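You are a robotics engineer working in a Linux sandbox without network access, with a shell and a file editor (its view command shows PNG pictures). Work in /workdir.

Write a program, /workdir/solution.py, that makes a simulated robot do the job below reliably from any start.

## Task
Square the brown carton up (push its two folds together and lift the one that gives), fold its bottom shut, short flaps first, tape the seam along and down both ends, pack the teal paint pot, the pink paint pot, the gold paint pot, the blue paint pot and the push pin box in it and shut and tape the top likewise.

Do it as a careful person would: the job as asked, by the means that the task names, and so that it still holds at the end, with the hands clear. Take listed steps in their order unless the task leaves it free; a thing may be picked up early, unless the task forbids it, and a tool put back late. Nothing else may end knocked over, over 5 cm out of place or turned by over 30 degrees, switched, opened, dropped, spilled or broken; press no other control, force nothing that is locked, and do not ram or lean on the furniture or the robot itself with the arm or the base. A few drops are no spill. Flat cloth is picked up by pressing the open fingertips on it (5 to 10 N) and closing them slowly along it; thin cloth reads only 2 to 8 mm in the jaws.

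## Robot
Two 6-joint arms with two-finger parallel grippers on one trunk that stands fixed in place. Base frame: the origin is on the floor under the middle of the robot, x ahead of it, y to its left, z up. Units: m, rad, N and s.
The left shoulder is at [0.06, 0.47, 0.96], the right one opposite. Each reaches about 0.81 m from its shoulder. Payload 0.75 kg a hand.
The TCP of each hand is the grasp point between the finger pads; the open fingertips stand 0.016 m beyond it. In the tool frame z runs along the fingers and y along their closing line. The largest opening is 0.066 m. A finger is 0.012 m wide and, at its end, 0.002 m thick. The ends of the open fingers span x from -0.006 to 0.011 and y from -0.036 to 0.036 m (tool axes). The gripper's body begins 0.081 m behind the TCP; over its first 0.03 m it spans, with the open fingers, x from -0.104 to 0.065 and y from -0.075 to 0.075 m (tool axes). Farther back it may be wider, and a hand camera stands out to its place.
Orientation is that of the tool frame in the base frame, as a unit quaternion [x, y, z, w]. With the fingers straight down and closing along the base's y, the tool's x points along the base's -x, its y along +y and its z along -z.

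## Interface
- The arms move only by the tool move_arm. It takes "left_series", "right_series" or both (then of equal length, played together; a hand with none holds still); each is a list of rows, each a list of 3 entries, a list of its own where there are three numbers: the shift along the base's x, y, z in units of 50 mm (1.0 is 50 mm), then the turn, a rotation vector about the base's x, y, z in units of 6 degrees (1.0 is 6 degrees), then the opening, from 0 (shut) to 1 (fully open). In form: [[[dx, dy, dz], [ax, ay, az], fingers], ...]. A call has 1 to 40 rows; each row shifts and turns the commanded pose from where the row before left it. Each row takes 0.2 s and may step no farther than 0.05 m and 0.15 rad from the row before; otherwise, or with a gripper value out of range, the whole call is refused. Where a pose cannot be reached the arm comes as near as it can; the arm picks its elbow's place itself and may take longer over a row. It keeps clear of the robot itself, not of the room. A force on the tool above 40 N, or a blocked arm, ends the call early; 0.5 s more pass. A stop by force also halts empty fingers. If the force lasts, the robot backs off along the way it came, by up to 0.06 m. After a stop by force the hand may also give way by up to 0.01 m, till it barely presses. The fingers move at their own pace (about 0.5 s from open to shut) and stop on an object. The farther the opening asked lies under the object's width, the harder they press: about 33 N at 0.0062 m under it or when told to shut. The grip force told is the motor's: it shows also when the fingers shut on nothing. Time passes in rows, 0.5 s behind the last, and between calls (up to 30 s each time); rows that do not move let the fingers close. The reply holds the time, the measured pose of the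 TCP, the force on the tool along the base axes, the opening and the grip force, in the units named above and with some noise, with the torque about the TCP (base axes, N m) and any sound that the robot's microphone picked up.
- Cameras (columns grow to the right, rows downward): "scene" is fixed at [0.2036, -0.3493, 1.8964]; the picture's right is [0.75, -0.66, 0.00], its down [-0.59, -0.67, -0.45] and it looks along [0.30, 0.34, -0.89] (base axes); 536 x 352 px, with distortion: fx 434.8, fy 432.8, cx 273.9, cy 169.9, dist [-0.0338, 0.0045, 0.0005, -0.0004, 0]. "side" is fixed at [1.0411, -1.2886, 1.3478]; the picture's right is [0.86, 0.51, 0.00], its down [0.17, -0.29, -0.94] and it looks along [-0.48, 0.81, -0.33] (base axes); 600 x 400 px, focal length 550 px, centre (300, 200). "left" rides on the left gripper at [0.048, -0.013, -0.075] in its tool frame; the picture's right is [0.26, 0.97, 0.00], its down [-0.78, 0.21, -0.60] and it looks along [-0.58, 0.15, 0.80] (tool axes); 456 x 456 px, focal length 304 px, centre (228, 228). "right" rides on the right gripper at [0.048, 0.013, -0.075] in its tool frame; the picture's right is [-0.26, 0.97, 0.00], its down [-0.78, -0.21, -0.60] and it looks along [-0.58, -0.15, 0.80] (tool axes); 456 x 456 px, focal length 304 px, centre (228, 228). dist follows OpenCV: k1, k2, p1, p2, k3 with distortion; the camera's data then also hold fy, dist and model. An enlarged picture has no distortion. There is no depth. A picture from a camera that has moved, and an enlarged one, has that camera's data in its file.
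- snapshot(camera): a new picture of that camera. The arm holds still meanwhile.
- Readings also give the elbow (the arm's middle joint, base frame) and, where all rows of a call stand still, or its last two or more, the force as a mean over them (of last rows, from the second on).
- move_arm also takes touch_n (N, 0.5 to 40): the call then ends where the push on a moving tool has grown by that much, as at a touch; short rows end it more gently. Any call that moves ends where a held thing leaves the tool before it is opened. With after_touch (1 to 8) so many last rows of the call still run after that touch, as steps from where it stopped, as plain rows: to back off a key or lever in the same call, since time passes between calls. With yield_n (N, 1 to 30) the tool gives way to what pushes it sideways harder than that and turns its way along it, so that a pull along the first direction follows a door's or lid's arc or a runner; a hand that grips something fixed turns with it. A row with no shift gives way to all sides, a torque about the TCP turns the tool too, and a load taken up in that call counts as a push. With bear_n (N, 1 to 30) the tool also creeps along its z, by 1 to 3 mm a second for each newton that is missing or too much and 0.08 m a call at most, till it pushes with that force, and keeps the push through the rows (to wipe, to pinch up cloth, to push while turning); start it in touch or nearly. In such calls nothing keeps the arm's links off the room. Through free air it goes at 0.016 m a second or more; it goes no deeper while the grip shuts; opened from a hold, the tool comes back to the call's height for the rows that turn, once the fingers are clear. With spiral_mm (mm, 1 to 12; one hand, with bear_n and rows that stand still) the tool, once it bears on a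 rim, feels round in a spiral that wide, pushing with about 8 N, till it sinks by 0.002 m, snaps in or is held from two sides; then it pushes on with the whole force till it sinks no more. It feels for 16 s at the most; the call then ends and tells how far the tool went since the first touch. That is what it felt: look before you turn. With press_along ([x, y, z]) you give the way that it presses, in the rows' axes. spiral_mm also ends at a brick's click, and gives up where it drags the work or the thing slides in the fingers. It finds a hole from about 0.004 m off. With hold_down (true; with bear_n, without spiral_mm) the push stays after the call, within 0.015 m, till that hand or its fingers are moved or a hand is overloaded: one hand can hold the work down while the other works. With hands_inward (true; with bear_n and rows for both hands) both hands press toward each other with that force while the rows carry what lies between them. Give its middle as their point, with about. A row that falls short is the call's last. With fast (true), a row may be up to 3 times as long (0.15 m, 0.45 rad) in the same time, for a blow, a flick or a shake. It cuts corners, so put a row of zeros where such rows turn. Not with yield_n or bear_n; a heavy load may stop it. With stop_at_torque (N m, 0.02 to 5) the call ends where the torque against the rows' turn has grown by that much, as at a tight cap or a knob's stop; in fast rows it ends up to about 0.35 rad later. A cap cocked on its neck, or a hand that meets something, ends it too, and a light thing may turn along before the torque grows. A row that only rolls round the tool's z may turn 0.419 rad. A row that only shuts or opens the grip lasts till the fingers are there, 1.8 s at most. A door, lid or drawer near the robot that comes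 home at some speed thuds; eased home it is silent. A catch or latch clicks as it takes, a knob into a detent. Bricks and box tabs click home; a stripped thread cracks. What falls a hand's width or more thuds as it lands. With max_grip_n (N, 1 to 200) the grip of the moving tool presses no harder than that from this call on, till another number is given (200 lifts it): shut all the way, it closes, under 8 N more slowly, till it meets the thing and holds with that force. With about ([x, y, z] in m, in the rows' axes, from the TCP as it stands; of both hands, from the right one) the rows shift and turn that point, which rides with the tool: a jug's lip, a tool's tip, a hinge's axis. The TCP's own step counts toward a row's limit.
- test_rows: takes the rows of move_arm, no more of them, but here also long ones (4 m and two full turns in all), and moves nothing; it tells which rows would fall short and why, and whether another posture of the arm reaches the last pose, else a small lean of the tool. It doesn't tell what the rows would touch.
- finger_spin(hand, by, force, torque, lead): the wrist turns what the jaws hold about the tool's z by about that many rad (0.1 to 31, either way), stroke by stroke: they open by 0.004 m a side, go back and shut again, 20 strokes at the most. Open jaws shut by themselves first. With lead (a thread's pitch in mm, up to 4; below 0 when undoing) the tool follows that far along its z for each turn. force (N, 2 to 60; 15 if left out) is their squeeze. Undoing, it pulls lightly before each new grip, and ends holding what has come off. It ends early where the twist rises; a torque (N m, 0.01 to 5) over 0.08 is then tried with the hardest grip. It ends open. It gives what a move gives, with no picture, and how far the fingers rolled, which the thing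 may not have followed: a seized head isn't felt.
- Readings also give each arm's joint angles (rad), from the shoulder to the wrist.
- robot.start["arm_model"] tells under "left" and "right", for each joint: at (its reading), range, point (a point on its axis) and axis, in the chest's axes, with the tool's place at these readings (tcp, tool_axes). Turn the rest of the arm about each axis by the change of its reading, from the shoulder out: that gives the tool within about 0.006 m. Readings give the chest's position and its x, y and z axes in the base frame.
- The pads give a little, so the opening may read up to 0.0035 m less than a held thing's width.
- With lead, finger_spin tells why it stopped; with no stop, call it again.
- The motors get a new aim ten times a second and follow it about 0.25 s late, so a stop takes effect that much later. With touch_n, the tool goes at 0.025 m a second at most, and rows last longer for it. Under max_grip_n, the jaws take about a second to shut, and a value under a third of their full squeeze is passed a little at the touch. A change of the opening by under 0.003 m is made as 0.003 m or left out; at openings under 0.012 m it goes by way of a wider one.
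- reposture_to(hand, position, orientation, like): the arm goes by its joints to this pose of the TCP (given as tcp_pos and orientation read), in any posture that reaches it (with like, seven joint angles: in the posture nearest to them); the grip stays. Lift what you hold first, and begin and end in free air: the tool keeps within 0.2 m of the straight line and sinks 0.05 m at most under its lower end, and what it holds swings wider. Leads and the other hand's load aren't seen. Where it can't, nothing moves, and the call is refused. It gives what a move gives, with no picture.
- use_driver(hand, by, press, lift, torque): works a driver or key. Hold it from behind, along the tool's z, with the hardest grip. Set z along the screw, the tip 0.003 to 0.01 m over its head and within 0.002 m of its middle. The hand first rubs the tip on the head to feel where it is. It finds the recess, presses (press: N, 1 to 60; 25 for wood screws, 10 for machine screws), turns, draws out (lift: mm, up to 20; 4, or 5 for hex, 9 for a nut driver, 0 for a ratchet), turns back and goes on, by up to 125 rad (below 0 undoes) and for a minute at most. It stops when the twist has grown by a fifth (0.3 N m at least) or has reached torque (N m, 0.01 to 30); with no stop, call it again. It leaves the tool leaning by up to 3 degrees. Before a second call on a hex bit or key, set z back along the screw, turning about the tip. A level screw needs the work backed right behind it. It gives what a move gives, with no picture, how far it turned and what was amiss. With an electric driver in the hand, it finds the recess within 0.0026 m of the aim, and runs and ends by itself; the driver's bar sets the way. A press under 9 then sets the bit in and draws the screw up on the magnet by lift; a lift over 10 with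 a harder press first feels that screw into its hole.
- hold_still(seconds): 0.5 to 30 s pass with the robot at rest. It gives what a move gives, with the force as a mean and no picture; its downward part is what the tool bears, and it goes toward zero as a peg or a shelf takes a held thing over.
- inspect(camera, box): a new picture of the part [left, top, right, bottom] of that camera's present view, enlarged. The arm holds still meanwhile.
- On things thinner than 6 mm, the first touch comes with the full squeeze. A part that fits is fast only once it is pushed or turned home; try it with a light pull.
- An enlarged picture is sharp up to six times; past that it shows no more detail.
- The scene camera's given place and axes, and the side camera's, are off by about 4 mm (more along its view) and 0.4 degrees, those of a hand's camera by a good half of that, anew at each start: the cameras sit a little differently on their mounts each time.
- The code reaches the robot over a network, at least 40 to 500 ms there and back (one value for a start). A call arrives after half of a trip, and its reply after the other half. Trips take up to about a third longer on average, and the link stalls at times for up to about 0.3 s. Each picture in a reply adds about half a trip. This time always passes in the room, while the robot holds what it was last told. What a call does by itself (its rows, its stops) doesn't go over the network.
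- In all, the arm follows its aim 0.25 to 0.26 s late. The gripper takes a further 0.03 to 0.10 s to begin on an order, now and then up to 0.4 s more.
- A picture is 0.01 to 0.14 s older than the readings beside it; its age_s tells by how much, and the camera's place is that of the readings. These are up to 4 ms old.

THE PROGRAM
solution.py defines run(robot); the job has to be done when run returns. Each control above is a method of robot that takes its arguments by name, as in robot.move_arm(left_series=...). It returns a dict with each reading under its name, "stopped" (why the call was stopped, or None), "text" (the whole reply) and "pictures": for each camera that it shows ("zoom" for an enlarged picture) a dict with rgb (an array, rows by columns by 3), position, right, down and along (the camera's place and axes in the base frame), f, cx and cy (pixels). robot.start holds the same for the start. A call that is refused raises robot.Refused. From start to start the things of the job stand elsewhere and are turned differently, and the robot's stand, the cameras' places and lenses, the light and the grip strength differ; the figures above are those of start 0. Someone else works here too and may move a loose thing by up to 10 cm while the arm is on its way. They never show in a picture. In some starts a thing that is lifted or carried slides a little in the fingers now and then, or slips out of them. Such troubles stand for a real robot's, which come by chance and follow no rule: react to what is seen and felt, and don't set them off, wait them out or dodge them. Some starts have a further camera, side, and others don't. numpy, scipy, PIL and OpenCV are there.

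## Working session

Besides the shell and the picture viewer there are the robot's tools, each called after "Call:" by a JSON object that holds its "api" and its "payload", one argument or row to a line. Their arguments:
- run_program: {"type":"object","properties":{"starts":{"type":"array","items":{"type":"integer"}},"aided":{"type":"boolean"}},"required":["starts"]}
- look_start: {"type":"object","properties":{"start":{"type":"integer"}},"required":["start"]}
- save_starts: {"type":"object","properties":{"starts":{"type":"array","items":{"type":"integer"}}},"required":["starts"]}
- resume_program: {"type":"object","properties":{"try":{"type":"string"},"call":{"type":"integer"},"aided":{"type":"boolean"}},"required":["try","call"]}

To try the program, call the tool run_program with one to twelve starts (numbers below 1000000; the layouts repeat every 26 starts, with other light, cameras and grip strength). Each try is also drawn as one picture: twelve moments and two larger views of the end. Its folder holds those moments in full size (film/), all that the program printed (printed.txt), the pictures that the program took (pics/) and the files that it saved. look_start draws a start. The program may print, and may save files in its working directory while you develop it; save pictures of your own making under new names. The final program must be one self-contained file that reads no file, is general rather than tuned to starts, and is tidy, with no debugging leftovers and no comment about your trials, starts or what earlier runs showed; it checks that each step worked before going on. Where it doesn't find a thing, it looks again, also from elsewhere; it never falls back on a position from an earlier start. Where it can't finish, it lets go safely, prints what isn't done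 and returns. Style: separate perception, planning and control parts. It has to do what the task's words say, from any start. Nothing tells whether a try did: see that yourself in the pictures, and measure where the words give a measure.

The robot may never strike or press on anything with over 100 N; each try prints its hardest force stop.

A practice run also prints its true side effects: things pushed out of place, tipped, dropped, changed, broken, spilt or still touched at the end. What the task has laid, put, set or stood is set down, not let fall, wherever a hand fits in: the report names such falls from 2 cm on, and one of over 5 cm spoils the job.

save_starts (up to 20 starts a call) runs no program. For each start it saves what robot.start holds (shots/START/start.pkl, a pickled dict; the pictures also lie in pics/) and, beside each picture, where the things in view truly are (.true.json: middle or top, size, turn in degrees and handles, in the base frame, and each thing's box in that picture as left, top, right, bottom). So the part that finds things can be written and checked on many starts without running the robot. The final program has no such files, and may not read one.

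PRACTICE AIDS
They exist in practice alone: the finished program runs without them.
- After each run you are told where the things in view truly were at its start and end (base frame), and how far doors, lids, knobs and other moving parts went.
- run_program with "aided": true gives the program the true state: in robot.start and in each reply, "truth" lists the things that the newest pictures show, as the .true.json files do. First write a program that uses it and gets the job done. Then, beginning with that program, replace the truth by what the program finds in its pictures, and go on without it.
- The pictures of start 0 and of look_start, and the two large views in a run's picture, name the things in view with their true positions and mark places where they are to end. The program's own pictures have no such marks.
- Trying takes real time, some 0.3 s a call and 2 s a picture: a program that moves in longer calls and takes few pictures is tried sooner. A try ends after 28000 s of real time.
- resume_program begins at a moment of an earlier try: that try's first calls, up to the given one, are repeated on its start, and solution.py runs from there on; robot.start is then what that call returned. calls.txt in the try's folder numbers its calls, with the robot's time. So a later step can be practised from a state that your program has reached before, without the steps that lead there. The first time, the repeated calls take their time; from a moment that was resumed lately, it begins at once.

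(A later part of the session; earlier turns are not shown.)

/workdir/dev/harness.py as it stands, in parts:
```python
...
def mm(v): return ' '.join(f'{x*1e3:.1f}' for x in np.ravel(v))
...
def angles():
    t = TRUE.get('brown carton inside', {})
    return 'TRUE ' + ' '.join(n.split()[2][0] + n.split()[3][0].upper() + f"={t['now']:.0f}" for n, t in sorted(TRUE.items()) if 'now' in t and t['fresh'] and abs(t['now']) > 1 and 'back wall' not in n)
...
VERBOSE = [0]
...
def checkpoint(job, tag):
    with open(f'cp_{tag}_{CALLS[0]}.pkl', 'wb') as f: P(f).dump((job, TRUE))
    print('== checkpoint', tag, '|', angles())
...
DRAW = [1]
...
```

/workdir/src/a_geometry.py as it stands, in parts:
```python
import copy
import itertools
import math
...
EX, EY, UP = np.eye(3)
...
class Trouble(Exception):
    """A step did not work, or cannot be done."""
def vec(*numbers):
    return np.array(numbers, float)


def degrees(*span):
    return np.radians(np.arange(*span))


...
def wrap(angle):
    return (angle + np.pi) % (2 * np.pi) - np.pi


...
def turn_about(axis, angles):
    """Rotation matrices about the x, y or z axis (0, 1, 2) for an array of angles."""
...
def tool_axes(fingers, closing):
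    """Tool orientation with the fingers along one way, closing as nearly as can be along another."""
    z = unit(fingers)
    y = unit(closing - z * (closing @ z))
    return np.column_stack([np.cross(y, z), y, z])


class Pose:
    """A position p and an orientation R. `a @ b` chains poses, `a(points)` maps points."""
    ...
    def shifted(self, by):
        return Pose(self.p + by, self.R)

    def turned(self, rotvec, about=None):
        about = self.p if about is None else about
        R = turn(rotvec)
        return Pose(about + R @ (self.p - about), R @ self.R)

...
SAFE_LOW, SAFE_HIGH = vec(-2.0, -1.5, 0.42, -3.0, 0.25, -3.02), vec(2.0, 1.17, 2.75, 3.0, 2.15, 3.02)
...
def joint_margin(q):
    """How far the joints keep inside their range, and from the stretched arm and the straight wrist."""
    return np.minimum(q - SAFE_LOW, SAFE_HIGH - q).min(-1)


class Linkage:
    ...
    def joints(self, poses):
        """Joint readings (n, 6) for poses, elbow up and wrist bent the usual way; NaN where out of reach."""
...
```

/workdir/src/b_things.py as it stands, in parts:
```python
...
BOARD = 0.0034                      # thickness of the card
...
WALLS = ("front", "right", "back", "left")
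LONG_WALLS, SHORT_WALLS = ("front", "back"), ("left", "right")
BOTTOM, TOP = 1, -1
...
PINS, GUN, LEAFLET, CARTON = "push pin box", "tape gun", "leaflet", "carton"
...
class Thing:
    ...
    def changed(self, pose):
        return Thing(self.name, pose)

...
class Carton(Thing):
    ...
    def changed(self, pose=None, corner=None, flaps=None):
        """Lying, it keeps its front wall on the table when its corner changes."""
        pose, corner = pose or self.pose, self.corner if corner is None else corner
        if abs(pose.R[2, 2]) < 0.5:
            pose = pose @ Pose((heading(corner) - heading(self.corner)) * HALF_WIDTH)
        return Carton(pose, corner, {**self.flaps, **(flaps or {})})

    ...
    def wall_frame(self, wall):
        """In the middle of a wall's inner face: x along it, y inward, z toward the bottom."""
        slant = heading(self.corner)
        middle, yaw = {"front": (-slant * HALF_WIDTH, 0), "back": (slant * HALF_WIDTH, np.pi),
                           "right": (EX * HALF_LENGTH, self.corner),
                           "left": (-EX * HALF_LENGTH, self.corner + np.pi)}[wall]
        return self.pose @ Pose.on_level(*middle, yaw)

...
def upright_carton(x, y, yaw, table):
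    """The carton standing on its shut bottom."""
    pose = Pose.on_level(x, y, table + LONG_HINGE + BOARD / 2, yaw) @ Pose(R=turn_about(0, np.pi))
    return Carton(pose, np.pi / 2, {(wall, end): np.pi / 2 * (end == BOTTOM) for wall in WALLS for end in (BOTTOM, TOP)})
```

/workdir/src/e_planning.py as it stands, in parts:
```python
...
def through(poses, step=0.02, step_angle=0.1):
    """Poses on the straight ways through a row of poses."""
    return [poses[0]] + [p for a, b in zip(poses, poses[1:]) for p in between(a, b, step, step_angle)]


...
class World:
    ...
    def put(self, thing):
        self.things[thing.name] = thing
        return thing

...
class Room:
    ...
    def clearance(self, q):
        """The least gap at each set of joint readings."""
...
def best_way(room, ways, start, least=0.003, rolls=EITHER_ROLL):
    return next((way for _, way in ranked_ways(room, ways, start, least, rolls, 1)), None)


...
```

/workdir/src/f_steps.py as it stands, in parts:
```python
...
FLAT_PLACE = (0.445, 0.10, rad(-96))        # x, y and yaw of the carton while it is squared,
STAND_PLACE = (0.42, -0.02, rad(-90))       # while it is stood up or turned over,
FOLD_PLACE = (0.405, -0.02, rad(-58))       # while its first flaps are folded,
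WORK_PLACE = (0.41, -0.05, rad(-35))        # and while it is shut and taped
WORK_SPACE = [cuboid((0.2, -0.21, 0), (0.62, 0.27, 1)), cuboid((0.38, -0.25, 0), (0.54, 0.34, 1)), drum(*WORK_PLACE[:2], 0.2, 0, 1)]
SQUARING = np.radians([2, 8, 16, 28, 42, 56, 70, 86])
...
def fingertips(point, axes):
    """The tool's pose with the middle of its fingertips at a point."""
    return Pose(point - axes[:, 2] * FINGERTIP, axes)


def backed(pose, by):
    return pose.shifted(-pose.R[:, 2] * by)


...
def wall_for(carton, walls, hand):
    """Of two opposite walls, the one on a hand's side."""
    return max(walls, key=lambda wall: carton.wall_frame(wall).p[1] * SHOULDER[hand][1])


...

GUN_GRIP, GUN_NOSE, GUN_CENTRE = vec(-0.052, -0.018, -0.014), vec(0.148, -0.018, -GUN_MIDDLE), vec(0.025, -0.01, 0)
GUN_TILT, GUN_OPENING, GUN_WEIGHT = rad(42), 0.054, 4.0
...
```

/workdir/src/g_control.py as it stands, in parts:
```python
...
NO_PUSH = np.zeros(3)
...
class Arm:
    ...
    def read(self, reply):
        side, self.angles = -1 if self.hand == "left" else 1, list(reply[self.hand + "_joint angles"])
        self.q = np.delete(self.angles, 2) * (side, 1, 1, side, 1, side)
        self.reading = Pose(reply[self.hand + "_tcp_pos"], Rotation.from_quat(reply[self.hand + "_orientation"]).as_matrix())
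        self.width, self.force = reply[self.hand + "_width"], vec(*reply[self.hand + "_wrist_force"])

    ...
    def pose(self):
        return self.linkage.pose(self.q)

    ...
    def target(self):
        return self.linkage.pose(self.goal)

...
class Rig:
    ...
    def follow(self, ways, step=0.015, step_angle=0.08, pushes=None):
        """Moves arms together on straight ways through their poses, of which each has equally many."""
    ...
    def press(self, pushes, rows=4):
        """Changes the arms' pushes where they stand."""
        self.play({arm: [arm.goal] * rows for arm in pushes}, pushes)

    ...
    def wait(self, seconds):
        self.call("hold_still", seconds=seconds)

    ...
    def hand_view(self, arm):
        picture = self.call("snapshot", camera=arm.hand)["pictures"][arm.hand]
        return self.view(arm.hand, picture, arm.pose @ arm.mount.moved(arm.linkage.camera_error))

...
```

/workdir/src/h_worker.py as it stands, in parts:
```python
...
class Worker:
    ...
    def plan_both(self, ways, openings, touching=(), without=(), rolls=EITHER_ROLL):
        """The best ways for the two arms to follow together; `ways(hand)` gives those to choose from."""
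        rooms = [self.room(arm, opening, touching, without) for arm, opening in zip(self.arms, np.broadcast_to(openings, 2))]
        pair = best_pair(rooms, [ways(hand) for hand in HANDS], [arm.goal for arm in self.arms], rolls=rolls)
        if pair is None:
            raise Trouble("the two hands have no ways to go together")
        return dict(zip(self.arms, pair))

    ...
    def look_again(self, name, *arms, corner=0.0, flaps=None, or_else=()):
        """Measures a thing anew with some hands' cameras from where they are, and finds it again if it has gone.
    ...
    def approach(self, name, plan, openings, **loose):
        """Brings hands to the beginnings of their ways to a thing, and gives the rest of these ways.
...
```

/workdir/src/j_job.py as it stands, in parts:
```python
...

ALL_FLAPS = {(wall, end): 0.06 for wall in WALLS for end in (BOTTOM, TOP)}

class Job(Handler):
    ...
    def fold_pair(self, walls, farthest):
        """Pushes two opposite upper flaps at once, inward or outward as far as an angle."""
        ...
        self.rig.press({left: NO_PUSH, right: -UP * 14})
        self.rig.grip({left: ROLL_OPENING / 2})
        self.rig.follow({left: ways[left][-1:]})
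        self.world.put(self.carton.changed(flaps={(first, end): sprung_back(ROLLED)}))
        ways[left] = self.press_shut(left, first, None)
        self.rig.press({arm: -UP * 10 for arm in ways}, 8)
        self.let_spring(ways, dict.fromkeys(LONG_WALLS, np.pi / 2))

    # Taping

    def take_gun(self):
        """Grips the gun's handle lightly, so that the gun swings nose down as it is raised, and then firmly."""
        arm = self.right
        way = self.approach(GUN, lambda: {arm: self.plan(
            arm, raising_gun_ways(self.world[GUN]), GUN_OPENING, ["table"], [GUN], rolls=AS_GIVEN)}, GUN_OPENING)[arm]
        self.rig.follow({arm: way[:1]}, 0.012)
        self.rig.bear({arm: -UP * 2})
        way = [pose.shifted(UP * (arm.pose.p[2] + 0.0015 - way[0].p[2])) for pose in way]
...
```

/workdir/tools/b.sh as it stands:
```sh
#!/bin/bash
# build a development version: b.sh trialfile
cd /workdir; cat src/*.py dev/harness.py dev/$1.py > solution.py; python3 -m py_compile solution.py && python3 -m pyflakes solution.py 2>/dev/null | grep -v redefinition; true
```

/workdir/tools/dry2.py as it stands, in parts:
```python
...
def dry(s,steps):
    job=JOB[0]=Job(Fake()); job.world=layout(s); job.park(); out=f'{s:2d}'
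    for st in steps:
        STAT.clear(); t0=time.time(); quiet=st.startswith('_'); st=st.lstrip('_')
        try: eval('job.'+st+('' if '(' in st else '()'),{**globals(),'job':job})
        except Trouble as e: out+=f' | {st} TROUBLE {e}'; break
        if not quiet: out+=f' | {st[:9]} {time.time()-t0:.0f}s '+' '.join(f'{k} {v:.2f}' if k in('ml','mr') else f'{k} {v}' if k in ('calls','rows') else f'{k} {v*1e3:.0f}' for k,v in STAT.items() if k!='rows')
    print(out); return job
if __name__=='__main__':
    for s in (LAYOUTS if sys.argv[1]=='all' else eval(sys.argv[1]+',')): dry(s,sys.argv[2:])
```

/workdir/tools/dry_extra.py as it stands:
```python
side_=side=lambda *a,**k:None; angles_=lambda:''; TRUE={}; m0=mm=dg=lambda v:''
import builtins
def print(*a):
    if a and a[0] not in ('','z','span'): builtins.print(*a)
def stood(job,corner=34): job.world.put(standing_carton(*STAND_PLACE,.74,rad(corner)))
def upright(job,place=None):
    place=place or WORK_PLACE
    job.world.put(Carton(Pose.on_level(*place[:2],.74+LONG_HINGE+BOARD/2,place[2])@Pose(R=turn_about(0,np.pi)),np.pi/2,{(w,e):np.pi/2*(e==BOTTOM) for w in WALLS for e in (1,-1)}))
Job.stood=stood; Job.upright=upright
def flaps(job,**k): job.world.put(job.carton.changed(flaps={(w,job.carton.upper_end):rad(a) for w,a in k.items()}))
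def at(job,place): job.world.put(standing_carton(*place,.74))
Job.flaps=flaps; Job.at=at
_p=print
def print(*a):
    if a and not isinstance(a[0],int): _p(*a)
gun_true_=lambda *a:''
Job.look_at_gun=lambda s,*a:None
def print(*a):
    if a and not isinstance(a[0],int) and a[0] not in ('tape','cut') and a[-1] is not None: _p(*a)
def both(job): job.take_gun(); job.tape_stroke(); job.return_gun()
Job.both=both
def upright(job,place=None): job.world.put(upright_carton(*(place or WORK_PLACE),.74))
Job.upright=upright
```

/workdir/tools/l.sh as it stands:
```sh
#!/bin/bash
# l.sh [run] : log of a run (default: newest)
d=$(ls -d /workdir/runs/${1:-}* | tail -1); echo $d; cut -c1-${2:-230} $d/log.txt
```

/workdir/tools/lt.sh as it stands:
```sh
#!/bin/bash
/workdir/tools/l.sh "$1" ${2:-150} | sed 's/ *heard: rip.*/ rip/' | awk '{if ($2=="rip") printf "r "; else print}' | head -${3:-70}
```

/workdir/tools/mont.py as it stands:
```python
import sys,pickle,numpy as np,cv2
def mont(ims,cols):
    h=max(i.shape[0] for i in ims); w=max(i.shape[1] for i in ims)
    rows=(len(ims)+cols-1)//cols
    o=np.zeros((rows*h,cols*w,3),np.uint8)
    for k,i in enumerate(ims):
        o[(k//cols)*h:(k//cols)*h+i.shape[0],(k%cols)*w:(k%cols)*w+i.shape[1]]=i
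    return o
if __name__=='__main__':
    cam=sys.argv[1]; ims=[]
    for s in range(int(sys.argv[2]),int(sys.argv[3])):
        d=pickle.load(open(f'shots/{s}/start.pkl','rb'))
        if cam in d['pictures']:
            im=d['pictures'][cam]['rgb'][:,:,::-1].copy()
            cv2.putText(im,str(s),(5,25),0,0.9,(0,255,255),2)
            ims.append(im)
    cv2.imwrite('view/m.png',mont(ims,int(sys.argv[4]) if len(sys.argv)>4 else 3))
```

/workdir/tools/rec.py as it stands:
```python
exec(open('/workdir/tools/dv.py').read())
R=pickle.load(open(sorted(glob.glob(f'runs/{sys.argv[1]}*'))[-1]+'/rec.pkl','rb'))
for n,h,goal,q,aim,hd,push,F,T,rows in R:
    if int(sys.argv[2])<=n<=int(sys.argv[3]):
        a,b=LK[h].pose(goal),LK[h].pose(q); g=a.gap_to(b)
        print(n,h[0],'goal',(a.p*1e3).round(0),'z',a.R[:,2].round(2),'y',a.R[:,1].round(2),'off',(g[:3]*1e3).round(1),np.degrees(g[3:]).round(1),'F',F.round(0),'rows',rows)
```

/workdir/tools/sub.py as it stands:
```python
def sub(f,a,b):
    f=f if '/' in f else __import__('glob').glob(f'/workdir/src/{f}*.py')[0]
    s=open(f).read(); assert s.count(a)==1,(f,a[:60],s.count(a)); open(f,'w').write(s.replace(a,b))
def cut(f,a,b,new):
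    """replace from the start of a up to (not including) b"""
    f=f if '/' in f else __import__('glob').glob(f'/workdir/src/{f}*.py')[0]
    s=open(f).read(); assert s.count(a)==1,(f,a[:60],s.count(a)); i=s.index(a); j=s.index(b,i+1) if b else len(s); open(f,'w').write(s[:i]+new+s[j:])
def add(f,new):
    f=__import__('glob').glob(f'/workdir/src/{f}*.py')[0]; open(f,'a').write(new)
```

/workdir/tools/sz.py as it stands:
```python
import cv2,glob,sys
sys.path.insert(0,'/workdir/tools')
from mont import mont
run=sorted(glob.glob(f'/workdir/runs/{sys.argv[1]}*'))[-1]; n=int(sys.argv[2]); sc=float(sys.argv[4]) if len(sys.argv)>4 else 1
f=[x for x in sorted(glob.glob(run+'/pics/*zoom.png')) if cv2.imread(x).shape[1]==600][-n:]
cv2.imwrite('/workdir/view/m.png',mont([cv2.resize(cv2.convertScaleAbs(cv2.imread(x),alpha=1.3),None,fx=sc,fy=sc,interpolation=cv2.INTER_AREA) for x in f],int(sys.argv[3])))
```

```bash
cd /workdir; cat > /tmp/e1.py <<'EOF'
from sub import *
sub('f','''STAND_PLACE = (0.42, -0.02, rad(-90))       # while it is stood up or turned over,
FOLD_PLACE = (0.405, -0.02, rad(-58))       # while its first flaps are folded,
WORK_PLACE = (0.41, -0.05, rad(-35))        # and while it is shut and taped
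''','''STAND_PLACE = (0.42, -0.02, rad(-90))       # while it is stood up,
FOLD_PLACE = (0.405, -0.02, rad(-58))       # while its short flaps are folded,
WORK_PLACE = (0.41, -0.05, rad(-35))        # while it is shut and taped,
PACK_PLACE = (0.39, 0.0, 0.0)               # and while it is packed
''')
sub('f','''GUN_GRIP, GUN_NOSE''','''def overturned(carton, table, sense):
    """The carton's states as it is lifted, rolled over about the line through its long walls and set down for packing."""
    raised = carton.pose.turned(UP * wrap(2 * (PACK_PLACE[2] - carton.pose.yaw)) / 2)
    raised.p = vec(*STAND_PLACE[:2], table + 0.185)
    rolling = [raised.turned(raised.R[:, 1] * sense * angle) for angle in degrees(0, 181, 20)]
    down = Pose(upright_carton(*PACK_PLACE, table).pose.p, rolling[-1].R)
    return [carton.changed(pose) for pose in [carton.pose, carton.pose.shifted(UP * 0.02)] + rolling + [down.shifted(UP * 0.025), down]]


def clamping_ways(cartons, wall, aside):
    """Ways for the open fingertips to bear on a long wall through a row of states, leant down while it is near the table."""
    for first, last in itertools.product(np.radians((32, 22, 42)), repeat=2):
        poses = []
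        for carton in cartons:
            frame = carton.wall_frame(wall)
            lean = frame.R[2, 2] * np.interp(frame.p[2] - cartons[0].pose.p[2], (0.02, 0.06), (first if frame.R[2, 2] > 0 else last, rad(15)))
            axes = frame.R @ turn_about(0, -lean) @ tool_axes(EY, EX)
            tip = frame((0, -BOARD - 0.006 * abs(math.sin(lean)), -0.01)) + carton.pose.R[:, 0] * aside
            poses.append(fingertips(tip, axes))
        yield abs(first - rad(32)) + abs(last - rad(32)), [backed(poses[0], 0.035), backed(poses[0], 0.008)] + poses + [backed(poses[-1], 0.035)]


GUN_GRIP, GUN_NOSE''')
sub('j','''    # Taping
''','''    def turn_over(self):
        """Clamps the carton between the hands, rolls it over in the air and sets it down on its bottom."""
        def plan():
            for aside, sense in itertools.product((0, 0.025, -0.025, 0.045, -0.045), (1, -1)):
                cartons = overturned(self.carton, self.world.table, sense)
                try:
                    ways = self.plan_both(lambda hand: clamping_ways(cartons, wall_for(cartons[0], LONG_WALLS, hand), aside),
                                          FULL_OPENING, without=[CARTON])
                except Trouble:
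                    continue
                states[:] = cartons
                print("flip", aside, sense)
                return ways
            raise Trouble("the hands cannot turn the carton over")

        def squeeze(carton, down=0):
            return {arm: carton.wall_frame(wall_for(states[0], LONG_WALLS, arm.hand)).R[:, 1] * CLAMP - UP * down for arm in self.arms}

        states = []
        ways = self.approach(CARTON, plan, FULL_OPENING, corner=0.02)
        self.rig.follow({arm: way[:1] for arm, way in ways.items()}, 0.008)
        self.rig.follow({arm: way[1:2] for arm, way in ways.items()}, 0.002, pushes=squeeze(states[0]))
        for i, carton in enumerate(states[1:], 2):
            self.rig.follow({arm: [way[i]] for arm, way in ways.items()}, 0.01, 0.07, squeeze(carton, 2 * (carton is states[-1])))
            span = np.linalg.norm(self.right.pose.p - self.left.pose.p) - np.linalg.norm(self.right.target.p - self.left.target.p)
            print("span", i, mm(span), TRUE.get("brown carton"))
            if span < -0.02:
                raise Trouble("the carton is no longer between the hands")
            if i % 3 == 0: side_(self, carton.pose.p, .25)
        self.rig.press({arm: NO_PUSH for arm in ways})
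        self.rig.follow({arm: way[-1:] for arm, way in ways.items()})
        self.world.put(states[-1])
        self.look_again(CARTON, *self.arms, corner=0.03, flaps={(wall, TOP): 0.1 for wall in WALLS})

    # Taping
''')
sub('j','''ALL_FLAPS =''','''CLAMP = 10.0
ALL_FLAPS =''')
EOF
PYTHONPATH=tools python3 /tmp/e1.py
OMP_NUM_THREADS=1 python3 tools/dry2.py 4,8,20 _make_room '_at(WORK_PLACE)' '_flaps(left=90,right=90,front=90,back=90)' turn_over 'fold_pair(LONG_WALLS,rad(-42))' 'steer(LONG_WALLS,FOLD_PLACE)'
```

```text
flip 0 1
flip 0 1
 4 | turn_over 0s calls 20 ml 0.12 mr 0.04 | fold_pair 1s calls 12 ml 0.61 mr 0.28 | steer(LON 0s calls 8 ml 0.48 mr 0.34
flip 0 1
flip 0 1
 8 | turn_over 0s calls 20 ml 0.12 mr 0.04 | fold_pair 1s calls 12 ml 0.28 mr 0.47 | steer(LON 0s calls 8 ml 0.34 mr 0.37
flip 0 1
flip 0 1
20 | turn_over 0s calls 20 ml 0.12 mr 0.04 | fold_pair 1s calls 12 ml 0.61 mr 0.28 | steer(LON 0s calls 8 ml 0.48 mr 0.34
```

```bash
cd /workdir; cat > /tmp/q.py <<'EOF'
exec(open('/workdir/tools/dry2.py').read().replace("__name__=='__main__'","0"))
job=dry(20,['_make_room','_at(WORK_PLACE)','_flaps(left=90,right=90,front=90,back=90)'])
for aside,sense in itertools.product((0,.025,-.025,.045,-.045),(1,-1)):
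    cs=overturned(job.carton,.74,sense); o=f'{aside} {sense}'
    for arm in job.arms:
        room=job.room(arm,FULL_OPENING,without=[CARTON])
        w=best_way(room,clamping_ways(cs,wall_for(cs[0],LONG_WALLS,arm.hand),aside),arm.goal)
        if w is None: o+=' | none'; continue
        q=arm.linkage.joints(through(w)); m=np.minimum(q-SAFE_LOW,SAFE_HIGH-q); o+=f' | {m.min(0).round(2)} gap {room.clearance(q).min()*1e3:.0f}'
    print(o)
EOF
OMP_NUM_THREADS=1 python3 /tmp/q.py
```

```text
20
0 1 | [1.41 0.12 0.24 0.91 0.56 0.67] gap 25 | [1.2  0.53 0.29 0.14 0.19 0.04] gap 25
0 -1 | [1.42 0.11 0.24 0.94 0.55 0.58] gap 56 | [1.2  0.53 0.28 0.13 0.22 0.58] gap 48
0.025 1 | none | [1.29 0.47 0.31 0.29 0.2  0.12] gap 25
0.025 -1 | none | [1.29 0.58 0.3  0.28 0.23 0.5 ] gap 56
-0.025 1 | [1.42 0.25 0.52 0.96 0.58 0.61] gap 25 | none
-0.025 -1 | [1.42 0.24 0.52 0.89 0.57 0.65] gap 56 | none
0.045 1 | none | [1.35 0.41 0.34 0.4  0.22 0.19] gap 25
0.045 -1 | none | [1.35 0.57 0.32 0.39 0.24 0.44] gap 56
-0.045 1 | [1.43 0.28 0.68 1.   0.59 0.56] gap 25 | none
-0.045 -1 | [1.42 0.27 0.68 0.86 0.59 0.71] gap 56 | none
```

```bash
cd /workdir; cat > /tmp/e1.py <<'EOF'
from sub import *
cut('j','''            for aside, sense in itertools.product((0, 0.025''','''        def squeeze(carton, down''','''            options = []
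            for aside, sense in itertools.product((0, 0.02, -0.02), (1, -1)):
                cartons = overturned(self.carton, self.world.table, sense)
                with contextlib.suppress(Trouble):
                    options.append((cartons, self.plan_both(lambda hand: clamping_ways(
                        cartons, wall_for(cartons[0], LONG_WALLS, hand), aside), FULL_OPENING, without=[CARTON])))
            if not options:
                raise Trouble("the hands cannot turn the carton over")
            states[:], ways = max(options, key=lambda option: sum(
                min(joint_margin(arm.linkage.joints(through(way))).min(), 0.15) for arm, way in option[1].items()))
            return ways

''')
sub('a','import copy\n','import contextlib\nimport copy\n')
EOF
PYTHONPATH=tools python3 /tmp/e1.py
OMP_NUM_THREADS=1 python3 tools/dry2.py 4 _make_room '_at(WORK_PLACE)' '_flaps(left=90,right=90,front=90,back=90)' turn_over
cat > dev/t6.py <<'EOF'
RESUME=('102_start4','returned')
def trial(job):
    DRAW[0]=1
    job.turn_over(); checkpoint(job,'flipped')
    job.fold_pair(LONG_WALLS,rad(-42)); checkpoint(job,'splayed')
EOF
tools/b.sh t6
```

```text
 4 | turn_over 1s calls 20 ml 0.11 mr 0.13
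```

Call:
{"api": "resume_program", "payload": {
  "try": "102_start4",
  "call": 348,
  "aided": true
}}

```text
start 4: the program ran to its end; ended at 864 s after 25 calls; force stops 0; side effects: none; picture: runs/103_start4/film.png
truly, at the start (base frame, m): brown carton middle [0.463, 0.092, 0.742], turned -93.0 degrees; teal paint pot middle [0.59, 0.215, 0.76], turned -79.0 degrees; brown carton inside top [0.421, 0.095, 0.818], turned -93.0 degrees; pink paint pot middle [0.61, 0.322, 0.76], turned -102.0 degrees; gold paint pot middle [0.499, -0.312, 0.76], turned -84.0 degrees; blue paint pot middle [0.743, -0.344, 0.76], turned -105.0 degrees; push pin box middle [0.463, 0.29, 0.757], turned -90.0 degrees; brown carton left bottom flap middle [0.382, 0.127, 0.748], turned to 0.0 degrees (shut 90.0, open 0.0); brown carton back bottom flap middle [0.369, -0.053, 0.751], turned to 0.0 degrees (shut 90.0, open 0.0); brown carton front bottom flap middle [0.377, 0.097, 0.742], turned to 0.0 degrees (shut 90.0, open 0.0); brown carton left wall middle [0.464, 0.123, 0.748], turned to 2.0 degrees (shut 90.0, open 0.0); brown carton back wall middle [0.455, -0.057, 0.751], turned to 178.0 degrees (shut 90.0, open 0.0); brown carton left top flap middle [0.547, 0.118, 0.748], turned to 0.0 degrees (shut 90.0, open 0.0); brown carton front top flap middle [0.549, 0.088, 0.742], turned to 0.0 degrees (shut 90.0, open 0.0); brown carton back top flap middle [0.542, -0.062, 0.751], turned to 0.0 degrees (shut 90.0, open 0.0)
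truly, at the end (base frame, m): brown carton middle [0.525, -0.105, 0.864], turned -15.0 degrees; teal paint pot middle [0.331, 0.354, 0.76], turned -79.0 degrees; brown carton inside top [0.545, -0.031, 0.906], turned -15.0 degrees; pink paint pot middle [0.61, 0.322, 0.76], turned -102.0 degrees; gold paint pot middle [0.499, -0.312, 0.76], turned -84.0 degrees; blue paint pot middle [0.743, -0.344, 0.76], turned -105.0 degrees; push pin box middle [0.454, 0.403, 0.757], turned -55.0 degrees; brown carton left bottom flap middle [0.48, -0.015, 0.908], turned to 89.9 degrees (shut 90.0, open 0.0); brown carton left wall middle [0.443, -0.004, 0.864], turned to 88.5 degrees (shut 90.0, open 0.0); brown carton front bottom flap middle [0.535, -0.068, 0.912], turned to 90.2 degrees (shut 90.0, open 0.0); brown carton back bottom flap middle [0.558, 0.005, 0.912], turned to 90.1 degrees (shut 90.0, open 0.0); brown carton back wall middle [0.568, 0.042, 0.864], turned to 91.5 degrees (shut 90.0, open 0.0); brown carton left top flap middle [0.442, -0.004, 0.782], turned to -1.0 degrees (shut 90.0, open 0.0); brown carton front top flap middle [0.525, -0.104, 0.778], turned to 1.3 degrees (shut 90.0, open 0.0); brown carton right bottom flap middle [0.613, -0.048, 0.908], turned to 89.9 degrees (shut 90.0, open 0.0); brown carton back top flap middle [0.568, 0.042, 0.778], turned to -0.1 degrees (shut 90.0, open 0.0)
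truly, parts that move: brown carton left bottom flap turns from 90 (shut) to 0 (open) degrees: 0 at the start, 0 to 90 on the way, 89.9 at the end; brown carton back bottom flap turns from 90 (shut) to 0 (open) degrees: 0 at the start, 0 to 90.3 on the way, 90.1 at the end; brown carton front bottom flap turns from 90 (shut) to 0 (open) degrees: 0 at the start, 0 to 90.3 on the way, 90.2 at the end; brown carton left wall turns from 90 (shut) to 0 (open) degrees: 2 at the start, 2 to 88.6 on the way, 88.5 at the end; brown carton back wall turns from 90 (shut) to 0 (open) degrees: 178 at the start, 91.4 to 178 on the way, 91.5 at the end; brown carton left top flap turns from 90 (shut) to 0 (open) degrees: 0 at the start, -1.1 to 0 on the way, -1 at the end; brown carton front top flap turns from 90 (shut) to 0 (open) degrees: 0 at the start, 0 to 7.7 on the way, 1.3 at the end; brown carton back top flap turns from 90 (shut) to 0 (open) degrees: 0 at the start, -4.4 to 0.9 on the way, -0.1 at the end
```

```bash
cd /workdir; tools/lt.sh "" 260
```

```text
/workdir/runs/103_start4
#354    measure share 0.98 of 234 EST corner 88.0 bB=90 fT=1 fB=90 lB=90 rB=90 front 371.7 -115.2 863.8 yaw -32.3 | TRUE bB=90 fB=90 fT=1 lB=90 lW=89 rB=90 rW=89 front ([0.373, -0.12, 0.864], -32.0, 90)
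#361 span 2 -0.7 {'name': 'brown carton', 'centre': [0.375, -0.118, 0.864], 'size': [0.21, 0.096, 0.004], 'yaw': -32.0, 'tilt': 90, 'foot_top_z': [0.816, 0.912], 'fresh': True}
#362 span 3 -7.1 {'name': 'brown carton', 'centre': [0.446, -0.097, 0.868], 'size': [0.21, 0.096, 0.004], 'yaw': 1.0, 'tilt': 91, 'foot_top_z': [0.82, 0.916], 'fresh': True}
#364 span 4 -19.9 {'name': 'brown carton', 'centre': [0.446, -0.098, 0.864], 'size': [0.21, 0.096, 0.004], 'yaw': 1.0, 'tilt': 90, 'foot_top_z': [0.816, 0.912], 'fresh': True}
#365 span 5 -13.9 {'name': 'brown carton', 'centre': [0.451, -0.105, 0.863], 'size': [0.21, 0.096, 0.004], 'yaw': -1.0, 'tilt': 90, 'foot_top_z': [0.815, 0.911], 'fresh': True}
#366 span 6 -9.8 {'name': 'brown carton', 'centre': [0.474, -0.107, 0.863], 'size': [0.21, 0.096, 0.004], 'yaw': -3.0, 'tilt': 90, 'foot_top_z': [0.815, 0.911], 'fresh': True}
#368 span 7 -6.4 {'name': 'brown carton', 'centre': [0.496, -0.108, 0.863], 'size': [0.21, 0.096, 0.004], 'yaw': -3.0, 'tilt': 90, 'foot_top_z': [0.815, 0.911], 'fresh': True}
#369 span 8 -5.7 {'name': 'brown carton', 'centre': [0.512, -0.109, 0.863], 'size': [0.21, 0.096, 0.004], 'yaw': -5.0, 'tilt': 90, 'foot_top_z': [0.815, 0.911], 'fresh': True}
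#370 span 9 -7.5 {'name': 'brown carton', 'centre': [0.523, -0.109, 0.864], 'size': [0.21, 0.096, 0.004], 'yaw': -8.0, 'tilt': 90, 'foot_top_z': [0.816, 0.912], 'fresh': True}
#372 span 10 -9.8 {'name': 'brown carton', 'centre': [0.532, -0.111, 0.864], 'size': [0.21, 0.096, 0.004], 'yaw': -10.0, 'tilt': 90, 'foot_top_z': [0.816, 0.912], 'fresh': True}
#373 span 11 -27.2 {'name': 'brown carton', 'centre': [0.525, -0.105, 0.864], 'size': [0.21, 0.096, 0.004], 'yaw': -15.0, 'tilt': 90, 'foot_top_z': [0.816, 0.912], 'fresh': True}
#373 Traceback (most recent call last):
  File "solution.py", line 2126, in run
    try: trial(job)
         ~~~~~^^^^^
  File "solution.py", line 2151, in trial
    job.turn_over(); checkpoint(job,'flipped')
    ~~~~~~~~~~~~~^^
  File "solution.py", line 1896, in turn_over
    raise Trouble("the carton is no longer between the hands")
<run_path>.Trouble: the carton is no longer between the hands

#373 end, cpu 2.4 TRUE bB=90 fB=90 fT=1 lB=90 lW=88 rB=90
```

```bash
cd /workdir; python3 tools/rec.py 103 355 366; python3 tools/sz.py 103 3 3
```

```text
355 l goal [467.  55. 886.] z [-0.37 -0.64 -0.67] y [-0.87  0.49  0.01] off [ 1.9 -1.1 -0.2] [-0.1 -0.1 -0.2] F [10. -6. -2.] rows 1
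355 r goal [ 314. -144.  872.] z [ 0.41  0.72 -0.55] y [ 0.88 -0.47  0.05] off [ 1.7  3.1 -1. ] [ 0.6 -0.4 -0.2] F [ 1.  4. -4.] rows 1
356 l goal [467.  55. 886.] z [-0.37 -0.64 -0.67] y [-0.87  0.49  0.01] off [-0.9  0.7 -2.4] [ 0.2  0.5 -0.1] F [12. -7. -2.] rows 1
356 r goal [ 314. -144.  872.] z [ 0.41  0.72 -0.55] y [ 0.88 -0.47  0.05] off [0.4 1.  1.2] [ 0.8 -0.2  0.2] F [ 3.  5. -5.] rows 1
357 l goal [467.  55. 886.] z [-0.37 -0.64 -0.67] y [-0.87  0.49  0.01] off [-0.6  0.7 -1.8] [0.1 0.1 0. ] F [ 8. -5. -3.] rows 1
358 l goal [467.  55. 886.] z [-0.37 -0.64 -0.67] y [-0.87  0.49  0.01] off [ 0.6  0.1 -0.2] [-0.  -0.2  0.2] F [ 1.  1. -5.] rows 1
359 l goal [456.  38. 868.] z [-0.37 -0.64 -0.67] y [-0.87  0.49  0.01] off [-1.4 -1.9  3. ] [-0.1 -0.5  0. ] F [-2.  1.  2.] rows 4
359 r goal [ 326. -125.  858.] z [ 0.41  0.72 -0.55] y [ 0.88 -0.47  0.05] off [-0.7  1.4  0.6] [ 0.7 -0.   0. ] F [-3. -4.  5.] rows 4
360 l goal [453.  33. 863.] z [-0.37 -0.64 -0.67] y [-0.87  0.49  0.01] off [1.  1.2 2.3] [-0.  -0.5  0.3] F [8. 6. 1.] rows 4
360 r goal [ 330. -119.  854.] z [ 0.41  0.72 -0.55] y [ 0.88 -0.47  0.05] off [1.8 1.9 3.7] [ 0.8 -0.5  0.3] F [-11. -14.   3.] rows 4
361 l goal [453.  33. 883.] z [-0.37 -0.64 -0.67] y [-0.87  0.49  0.01] off [2.3 0.8 0.8] [-0.2 -0.2  0.4] F [ 6.  8. -4.] rows 2
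361 r goal [ 330. -119.  874.] z [ 0.42  0.72 -0.55] y [ 0.88 -0.47  0.05] off [0.2 3.  4.1] [ 1.2 -0.   0.4] F [ -8. -11.  -6.] rows 2
362 l goal [404.  76. 912.] z [ 0.02 -0.96 -0.28] y [-1.   -0.03  0.04] off [-3.6 -1.9  2.8] [ 0.5 -0.6 -0.5] F [ 8. -2. -3.] rows 11
362 r goal [ 384. -114.  906.] z [-0.04  0.95 -0.31] y [1.   0.06 0.04] off [-4.3  5.   3.2] [-0.1  0.5  0.8] F [-6. -3.  1.] rows 11
364 l goal [407.  76. 906.] z [ 0.1  -0.96 -0.26] y [-0.95 -0.02 -0.31] off [-17.1 -14.9  19.9] [-2.2 -0.4 -2.4] F [-5.  9. 16.] rows 5
364 r goal [ 387. -113.  899.] z [ 0.04  0.96 -0.27] y [0.92 0.07 0.38] off [ 1.7  6.1 19.4] [ 2.5 -0.2  0.6] F [ 3. -7. 14.] rows 5
365 l goal [413.  75. 902.] z [ 0.14 -0.97 -0.18] y [-0.79 -0.   -0.61] off [-21.9 -18.8  33.6] [-3.7 -0.7 -3.4] F [-12.  14.  26.] rows 6
365 r goal [ 393. -111.  893.] z [ 0.08  0.98 -0.2 ] y [0.74 0.08 0.67] off [10.9 -1.2 32.9] [ 4.  -1.  -0.5] F [ -3. -14.  23.] rows 6
366 l goal [421.  74. 900.] z [ 0.13 -0.99 -0.1 ] y [-0.54  0.01 -0.84] off [-14.  -15.9  41.8] [-4.2 -1.9 -2.6] F [-18.  19.  29.] rows 6
366 r goal [ 402. -110.  890.] z [ 0.06  0.99 -0.11] y [0.47 0.07 0.88] off [14.4 -2.7 39.4] [ 4.7 -1.  -1. ] F [ -9. -16.  27.] rows 6
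```

View /workdir/view/m.png

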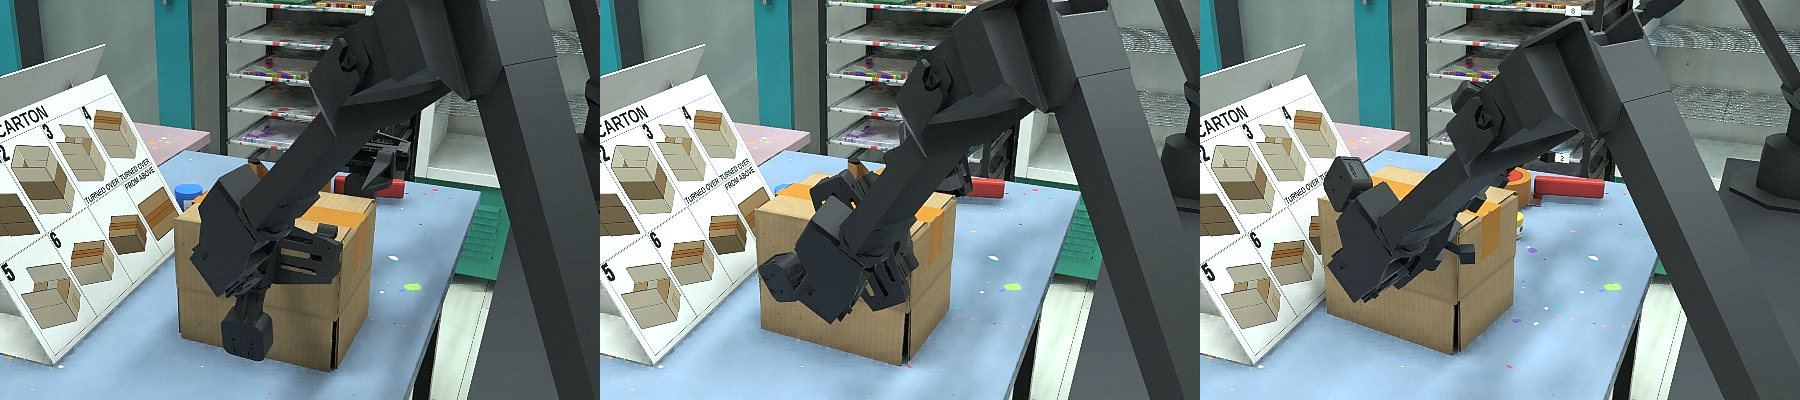

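```bash
cd /workdir; cat > dev/t7.py <<'EOF'
RESUME=('102_start4','returned')
def trial(job):
    self=job; DRAW[0]=0
    cs=overturned(self.carton,self.world.table,-1)
    def plan():
        cs[:]=overturned(self.carton,self.world.table,-1)
        return self.plan_both(lambda hand: clamping_ways(cs, wall_for(cs[0], LONG_WALLS, hand), 0), FULL_OPENING, without=[CARTON])
    ways=self.approach(CARTON, plan, FULL_OPENING, corner=0.02)
    inw={arm: cs[0].wall_frame(wall_for(cs[0], LONG_WALLS, arm.hand)).R[:, 1] for arm in self.arms}
    self.rig.follow({arm: way[:1] for arm, way in ways.items()}, 0.008)
    checkpoint(job,'near')
    VERBOSE[0]=1
    for F in (10,18):
        self.rig.follow({arm: way[1:2] for arm, way in ways.items()}, 0.002, pushes={a:inw[a]*F for a in self.arms})
        side_(self, cs[0].pose.p, .12); self.rig.hand_view(self.left); self.rig.hand_view(self.right)
        for k in range(1,6):
            self.rig.follow({arm: [way[1].shifted(UP*.005*k)] for arm, way in ways.items()}, 0.002)
            t=TRUE['brown carton']; print(F,k,t['centre'],t['tilt'],TRUE['brown carton back wall']['centre'],angles())
        self.rig.wait(3); t=TRUE['brown carton']; print(F,k,t['centre'],t['tilt'])
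        side_(self, cs[0].pose.p, .12)
        self.rig.follow({arm: way[1:2] for arm, way in ways.items()}, 0.005)
        self.rig.follow({arm: way[:1] for arm, way in ways.items()}, 0.005, pushes={a:NO_PUSH for a in self.arms})
EOF
tools/b.sh t7
```

```text
(no output)
```

Call:
{"api": "resume_program", "payload": {
  "try": "102_start4",
  "call": 348,
  "aided": true
}}

```text
start 4: the program ran to its end; ended at 874 s after 35 calls; force stops 0; side effects: none; picture: runs/104_start4/film.png
truly, at the start (base frame, m): brown carton middle [0.463, 0.092, 0.742], turned -93.0 degrees; teal paint pot middle [0.59, 0.215, 0.76], turned -79.0 degrees; brown carton inside top [0.421, 0.095, 0.818], turned -93.0 degrees; pink paint pot middle [0.61, 0.322, 0.76], turned -102.0 degrees; gold paint pot middle [0.499, -0.312, 0.76], turned -84.0 degrees; blue paint pot middle [0.743, -0.344, 0.76], turned -105.0 degrees; push pin box middle [0.463, 0.29, 0.757], turned -90.0 degrees; brown carton left bottom flap middle [0.382, 0.127, 0.748], turned to 0.0 degrees (shut 90.0, open 0.0); brown carton back bottom flap middle [0.369, -0.053, 0.751], turned to 0.0 degrees (shut 90.0, open 0.0); brown carton front bottom flap middle [0.377, 0.097, 0.742], turned to 0.0 degrees (shut 90.0, open 0.0); brown carton left wall middle [0.464, 0.123, 0.748], turned to 2.0 degrees (shut 90.0, open 0.0); brown carton back wall middle [0.455, -0.057, 0.751], turned to 178.0 degrees (shut 90.0, open 0.0); brown carton left top flap middle [0.547, 0.118, 0.748], turned to 0.0 degrees (shut 90.0, open 0.0); brown carton front top flap middle [0.549, 0.088, 0.742], turned to 0.0 degrees (shut 90.0, open 0.0); brown carton back top flap middle [0.542, -0.062, 0.751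], turned to 0.0 degrees (shut 90.0, open 0.0)
truly, at the end (base frame, m): brown carton middle [0.373, -0.119, 0.864], turned -32.0 degrees; teal paint pot middle [0.331, 0.354, 0.76], turned -79.0 degrees; brown carton inside top [0.414, -0.055, 0.906], turned -32.0 degrees; pink paint pot middle [0.61, 0.322, 0.76], turned -102.0 degrees; gold paint pot middle [0.499, -0.312, 0.76], turned -84.0 degrees; blue paint pot middle [0.743, -0.344, 0.76], turned -105.0 degrees; push pin box middle [0.454, 0.403, 0.757], turned -55.0 degrees; brown carton back wall middle [0.458, 0.009, 0.864], turned to 91.4 degrees (shut 90.0, open 0.0); brown carton front bottom flap middle [0.394, -0.087, 0.912], turned to 90.1 degrees (shut 90.0, open 0.0); brown carton back bottom flap middle [0.438, -0.024, 0.912], turned to 90.0 degrees (shut 90.0, open 0.0); brown carton front top flap middle [0.373, -0.119, 0.778], turned to 0.9 degrees (shut 90.0, open 0.0); brown carton back top flap middle [0.458, 0.008, 0.778], turned to 0.4 degrees (shut 90.0, open 0.0); brown carton left bottom flap middle [0.357, -0.019, 0.908], turned to 89.8 degrees (shut 90.0, open 0.0); brown carton right bottom flap middle [0.474, -0.092, 0.908], turned to 89.8 degrees (shut 90.0, open 0.0); brown carton left wall middle [0.326, 0.002, 0.864], turned to 88.6 degrees (shut 90.0, open 0.0); brown carton left top flap middle [0.325, 0.002, 0.782], turned to -1.0 degrees (shut 90.0, open 0.0)
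truly, parts that move: brown carton left bottom flap turns from 90 (shut) to 0 (open) degrees: 0 at the start, 0 to 90 on the way, 89.8 at the end; brown carton back bottom flap turns from 90 (shut) to 0 (open) degrees: 0 at the start, 0 to 90.3 on the way, 90 at the end; brown carton front bottom flap turns from 90 (shut) to 0 (open) degrees: 0 at the start, 0 to 90.2 on the way, 90.1 at the end; brown carton left wall turns from 90 (shut) to 0 (open) degrees: 2 at the start, 2 to 88.6 on the way, 88.6 at the end; brown carton back wall turns from 90 (shut) to 0 (open) degrees: 178 at the start, 91.4 to 178 on the way, 91.4 at the end; brown carton left top flap turns from 90 (shut) to 0 (open) degrees: 0 at the start, -1 to 0 on the way, -1 at the end; brown carton front top flap turns from 90 (shut) to 0 (open) degrees: 0 at the start, 0 to 1.4 on the way, 0.9 at the end; brown carton back top flap turns from 90 (shut) to 0 (open) degrees: 0 at the start, 0 to 0.6 on the way, 0.4 at the end
```

```bash
cd /workdir; tools/lt.sh "" 160; ls runs/104*/pics
```

```text
/workdir/runs/104_start4
#353    measure share 0.97 of 225 EST corner 88.1 bB=90 fT=1 fB=90 lB=90 rB=90 front 371.7 -115.3 863.8 yaw -32.3 | TRUE bB=90 fB=90 fT=1 lB=90 lW=89 rB=90 rW=8
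#357 == checkpoint near | TRUE bB=90 fB=90 fT=1 lB=90 lW=89 rB=90 rW=89
#358       l p 467 27 860 | off -0.3 0.6 -1.3 | -0.3 -0.3 0.3 | push [-5. -8.  0.] F [10.  4.  1.] w 66.0
#358       r p 363 -134 861 | off 2.6 -1.0 2.1 | 0.0 -0.4 -0.1 | push [5. 8. 0.] F [-10. -12.   3.] w 66.0
#362       l p 468 27 867 | off 0.9 0.7 0.0 | -0.4 -0.1 0.2 | push [-5. -8.  0.] F [ 8.  6. -4.] w 66.0
#362       r p 363 -132 868 | off 2.3 0.5 3.7 | 0.1 -0.1 -0.0 | push [5. 8. 0.] F [-6. -9. -6.] w 66.0
#362 10 1 [0.374, -0.119, 0.864] 90 [0.458, 0.009, 0.864] TRUE bB=90 fB=90 fT=1 lB=90 lW=89 rB=90
#363       l p 469 26 872 | off 1.7 0.4 0.4 | -0.5 -0.2 0.4 | push [-5. -8.  0.] F [ 7.  7. -4.] w 66.0
#363       r p 362 -132 872 | off 1.8 0.5 3.0 | 0.1 -0.1 0.1 | push [5. 8. 0.] F [-5. -9. -7.] w 66.0
#363 10 2 [0.374, -0.119, 0.864] 90 [0.459, 0.009, 0.864] TRUE bB=90 fB=90 fT=1 lB=90 lW=89 rB=90
#364       l p 469 27 877 | off 1.4 0.4 0.5 | -0.5 -0.3 0.3 | push [-5. -8.  0.] F [ 8.  7. -4.] w 66.0
#364       r p 363 -132 877 | off 2.9 0.8 3.2 | 0.2 -0.5 0.0 | push [5. 8. 0.] F [ -4. -10.  -7.] w 66.0
#364 10 3 [0.374, -0.119, 0.864] 90 [0.459, 0.01, 0.864] TRUE bB=90 fB=90 fT=1 lB=90 lW=89 rB=90
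#365       l p 470 27 885 | off 2.7 0.8 3.2 | -0.8 -0.6 0.5 | push [-5. -8.  0.] F [13.  4. -4.] w 66.0
#365       r p 363 -132 882 | off 2.6 1.0 3.0 | 0.3 -0.4 0.1 | push [5. 8. 0.] F [-6. -9. -6.] w 66.0
#365 10 4 [0.374, -0.119, 0.864] 90 [0.459, 0.01, 0.864] TRUE bB=90 fB=90 fT=1 lB=90 lW=89 rB=90
#366       l p 470 27 890 | off 2.7 1.1 3.2 | -0.6 -0.4 0.4 | push [-5. -8.  0.] F [ 5.  8. -3.] w 66.0
#366       r p 363 -132 887 | off 2.3 1.3 2.9 | 0.4 -0.3 0.1 | push [5. 8. 0.] F [-5. -9. -6.] w 66.0
#366 10 5 [0.374, -0.118, 0.864] 90 [0.459, 0.01, 0.864] TRUE bB=90 fB=90 fT=1 lB=90 lW=89 rB=90
#367 10 5 [0.375, -0.118, 0.864] 90
#369       l p 470 28 866 | off 2.8 2.1 4.6 | -0.8 -0.9 0.4 | push [-5. -8.  0.] F [6. 8. 3.] w 66.0
#369       r p 364 -131 863 | off 3.9 2.0 4.0 | 0.4 -0.6 -0.0 | push [5. 8. 0.] F [-2. -6.  4.] w 66.0
#370       l p 473 34 870 | off 2.3 3.2 3.3 | -0.4 -0.6 0.1 | push [0. 0. 0.] F [-3.  2. -2.] w 66.0
#370       r p 357 -138 865 | off 0.0 0.3 1.3 | 0.1 -0.1 0.1 | push [0. 0. 0.] F [ 2.  5. -5.] w 66.0
#371       l p 468 27 866 | off 1.3 0.9 4.0 | -0.6 -0.7 0.3 | push [-10. -15.   0.] F [12. 13.  1.] w 66.0
#371       r p 364 -132 863 | off 3.4 1.0 4.2 | 0.6 -0.4 -0.1 | push [10. 15.  0.] F [-14. -21.   4.] w 66.0
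#375       l p 469 28 871 | off 1.9 2.1 4.8 | -0.6 -0.3 0.2 | push [-10. -15.   0.] F [ 6. 16. -3.] w 66.0
#375       r p 364 -130 869 | off 3.8 2.6 5.1 | 0.6 -0.5 0.1 | push [10. 15.  0.] F [ -9. -16.  -8.] w 66.0
#375 18 1 [0.375, -0.117, 0.864] 90 [0.46, 0.011, 0.864] TRUE bB=90 fB=90 lB=90 lW=89 rB=90
#376       l p 470 27 877 | off 2.8 1.2 5.9 | -0.7 -0.3 0.3 | push [-10. -15.   0.] F [ 8. 14. -4.] w 66.0
#376       r p 364 -130 873 | off 3.1 2.9 4.0 | 0.6 -0.3 0.2 | push [10. 15.  0.] F [-10. -14.  -7.] w 66.0
#376 18 2 [0.375, -0.117, 0.864] 90 [0.46, 0.011, 0.864] TRUE bB=90 fB=90 lB=90 lW=89 rB=90
#377       l p 471 28 880 | off 4.2 1.9 3.1 | -0.6 -0.3 0.5 | push [-10. -15.   0.] F [18.  9. -3.] w 66.0
#377       r p 364 -130 880 | off 3.8 2.9 5.4 | 0.9 -0.5 0.0 | push [10. 15.  0.] F [ -7. -16.  -6.] w 66.0
#377 18 3 [0.375, -0.116, 0.864] 90 [0.46, 0.012, 0.864] TRUE bB=90 fB=90 lB=90 lW=89 rB=90
#378       l p 471 28 885 | off 3.5 2.2 3.5 | -0.8 -0.4 0.3 | push [-10. -15.   0.] F [18.  7. -3.] w 66.0
#378       r p 365 -130 886 | off 4.1 3.3 7.0 | 1.1 -0.8 0.1 | push [10. 15.  0.] F [ -7. -13.  -6.] w 66.0
#378 18 4 [0.375, -0.116, 0.864] 90 [0.46, 0.012, 0.864] TRUE bB=90 fB=90 lB=90 lW=89 rB=90
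#379       l p 470 28 890 | off 3.3 2.2 3.2 | -0.8 -0.4 0.3 | push [-10. -15.   0.] F [16.  8. -3.] w 66.0
#379       r p 364 -130 891 | off 3.8 3.1 7.1 | 1.2 -0.8 0.1 | push [10. 15.  0.] F [ -8. -14.  -8.] w 66.0
#379 18 5 [0.375, -0.116, 0.864] 90 [0.46, 0.012, 0.864] TRUE bB=90 fB=90 lB=90 lW=89 rB=90
#380 18 5 [0.375, -0.116, 0.864] 90
#382       l p 471 30 865 | off 4.1 4.2 3.2 | -0.6 -0.9 0.3 | push [-10. -15.   0.] F [11. 12.  3.] w 66.0
#382       r p 367 -129 867 | off 6.5 3.6 7.5 | 0.7 -1.3 0.0 | push [10. 15.  0.] F [ -6. -14.   4.] w 66.0
#383       l p 469 34 864 | off -1.3 2.7 -2.5 | -0.2 -0.2 -0.1 | push [0. 0. 0.] F [ 4. -2. -4.] w 66.0
#383       r p 358 -138 864 | off 1.3 0.2 1.0 | 0.0 -0.1 -0.0 | push [0. 0. 0.] F [ 2.  4. -5.] w 66.0
#383 end, cpu 1.2 TRUE bB=90 fB=90 lB=90 lW=89 rB=90
406_right.json
406_right.png
409_left.json
409_left.png
410_right.json
410_right.png
411_zoom.json
411_zoom.png
417_zoom.json
417_zoom.png
418_left.json
418_left.png
419_right.json
419_right.png
426_zoom.json
426_zoom.png
431_zoom.json
431_zoom.png
432_left.json
432_left.png
433_right.json
433_right.png
440_zoom.json
440_zoom.png
```

```bash
cd /workdir; python3 - <<'EOF'
import cv2,numpy as np
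d='runs/104_start4/pics/'
ims=[cv2.resize(cv2.imread(d+f+'.png'),(520,520)) for f in ('417_zoom','418_left','419_right','426_zoom')]
cv2.imwrite('view/m.png',np.clip(np.hstack(ims)*1.2,0,255).astype('uint8'))
EOF
```

```text
(no output)
```

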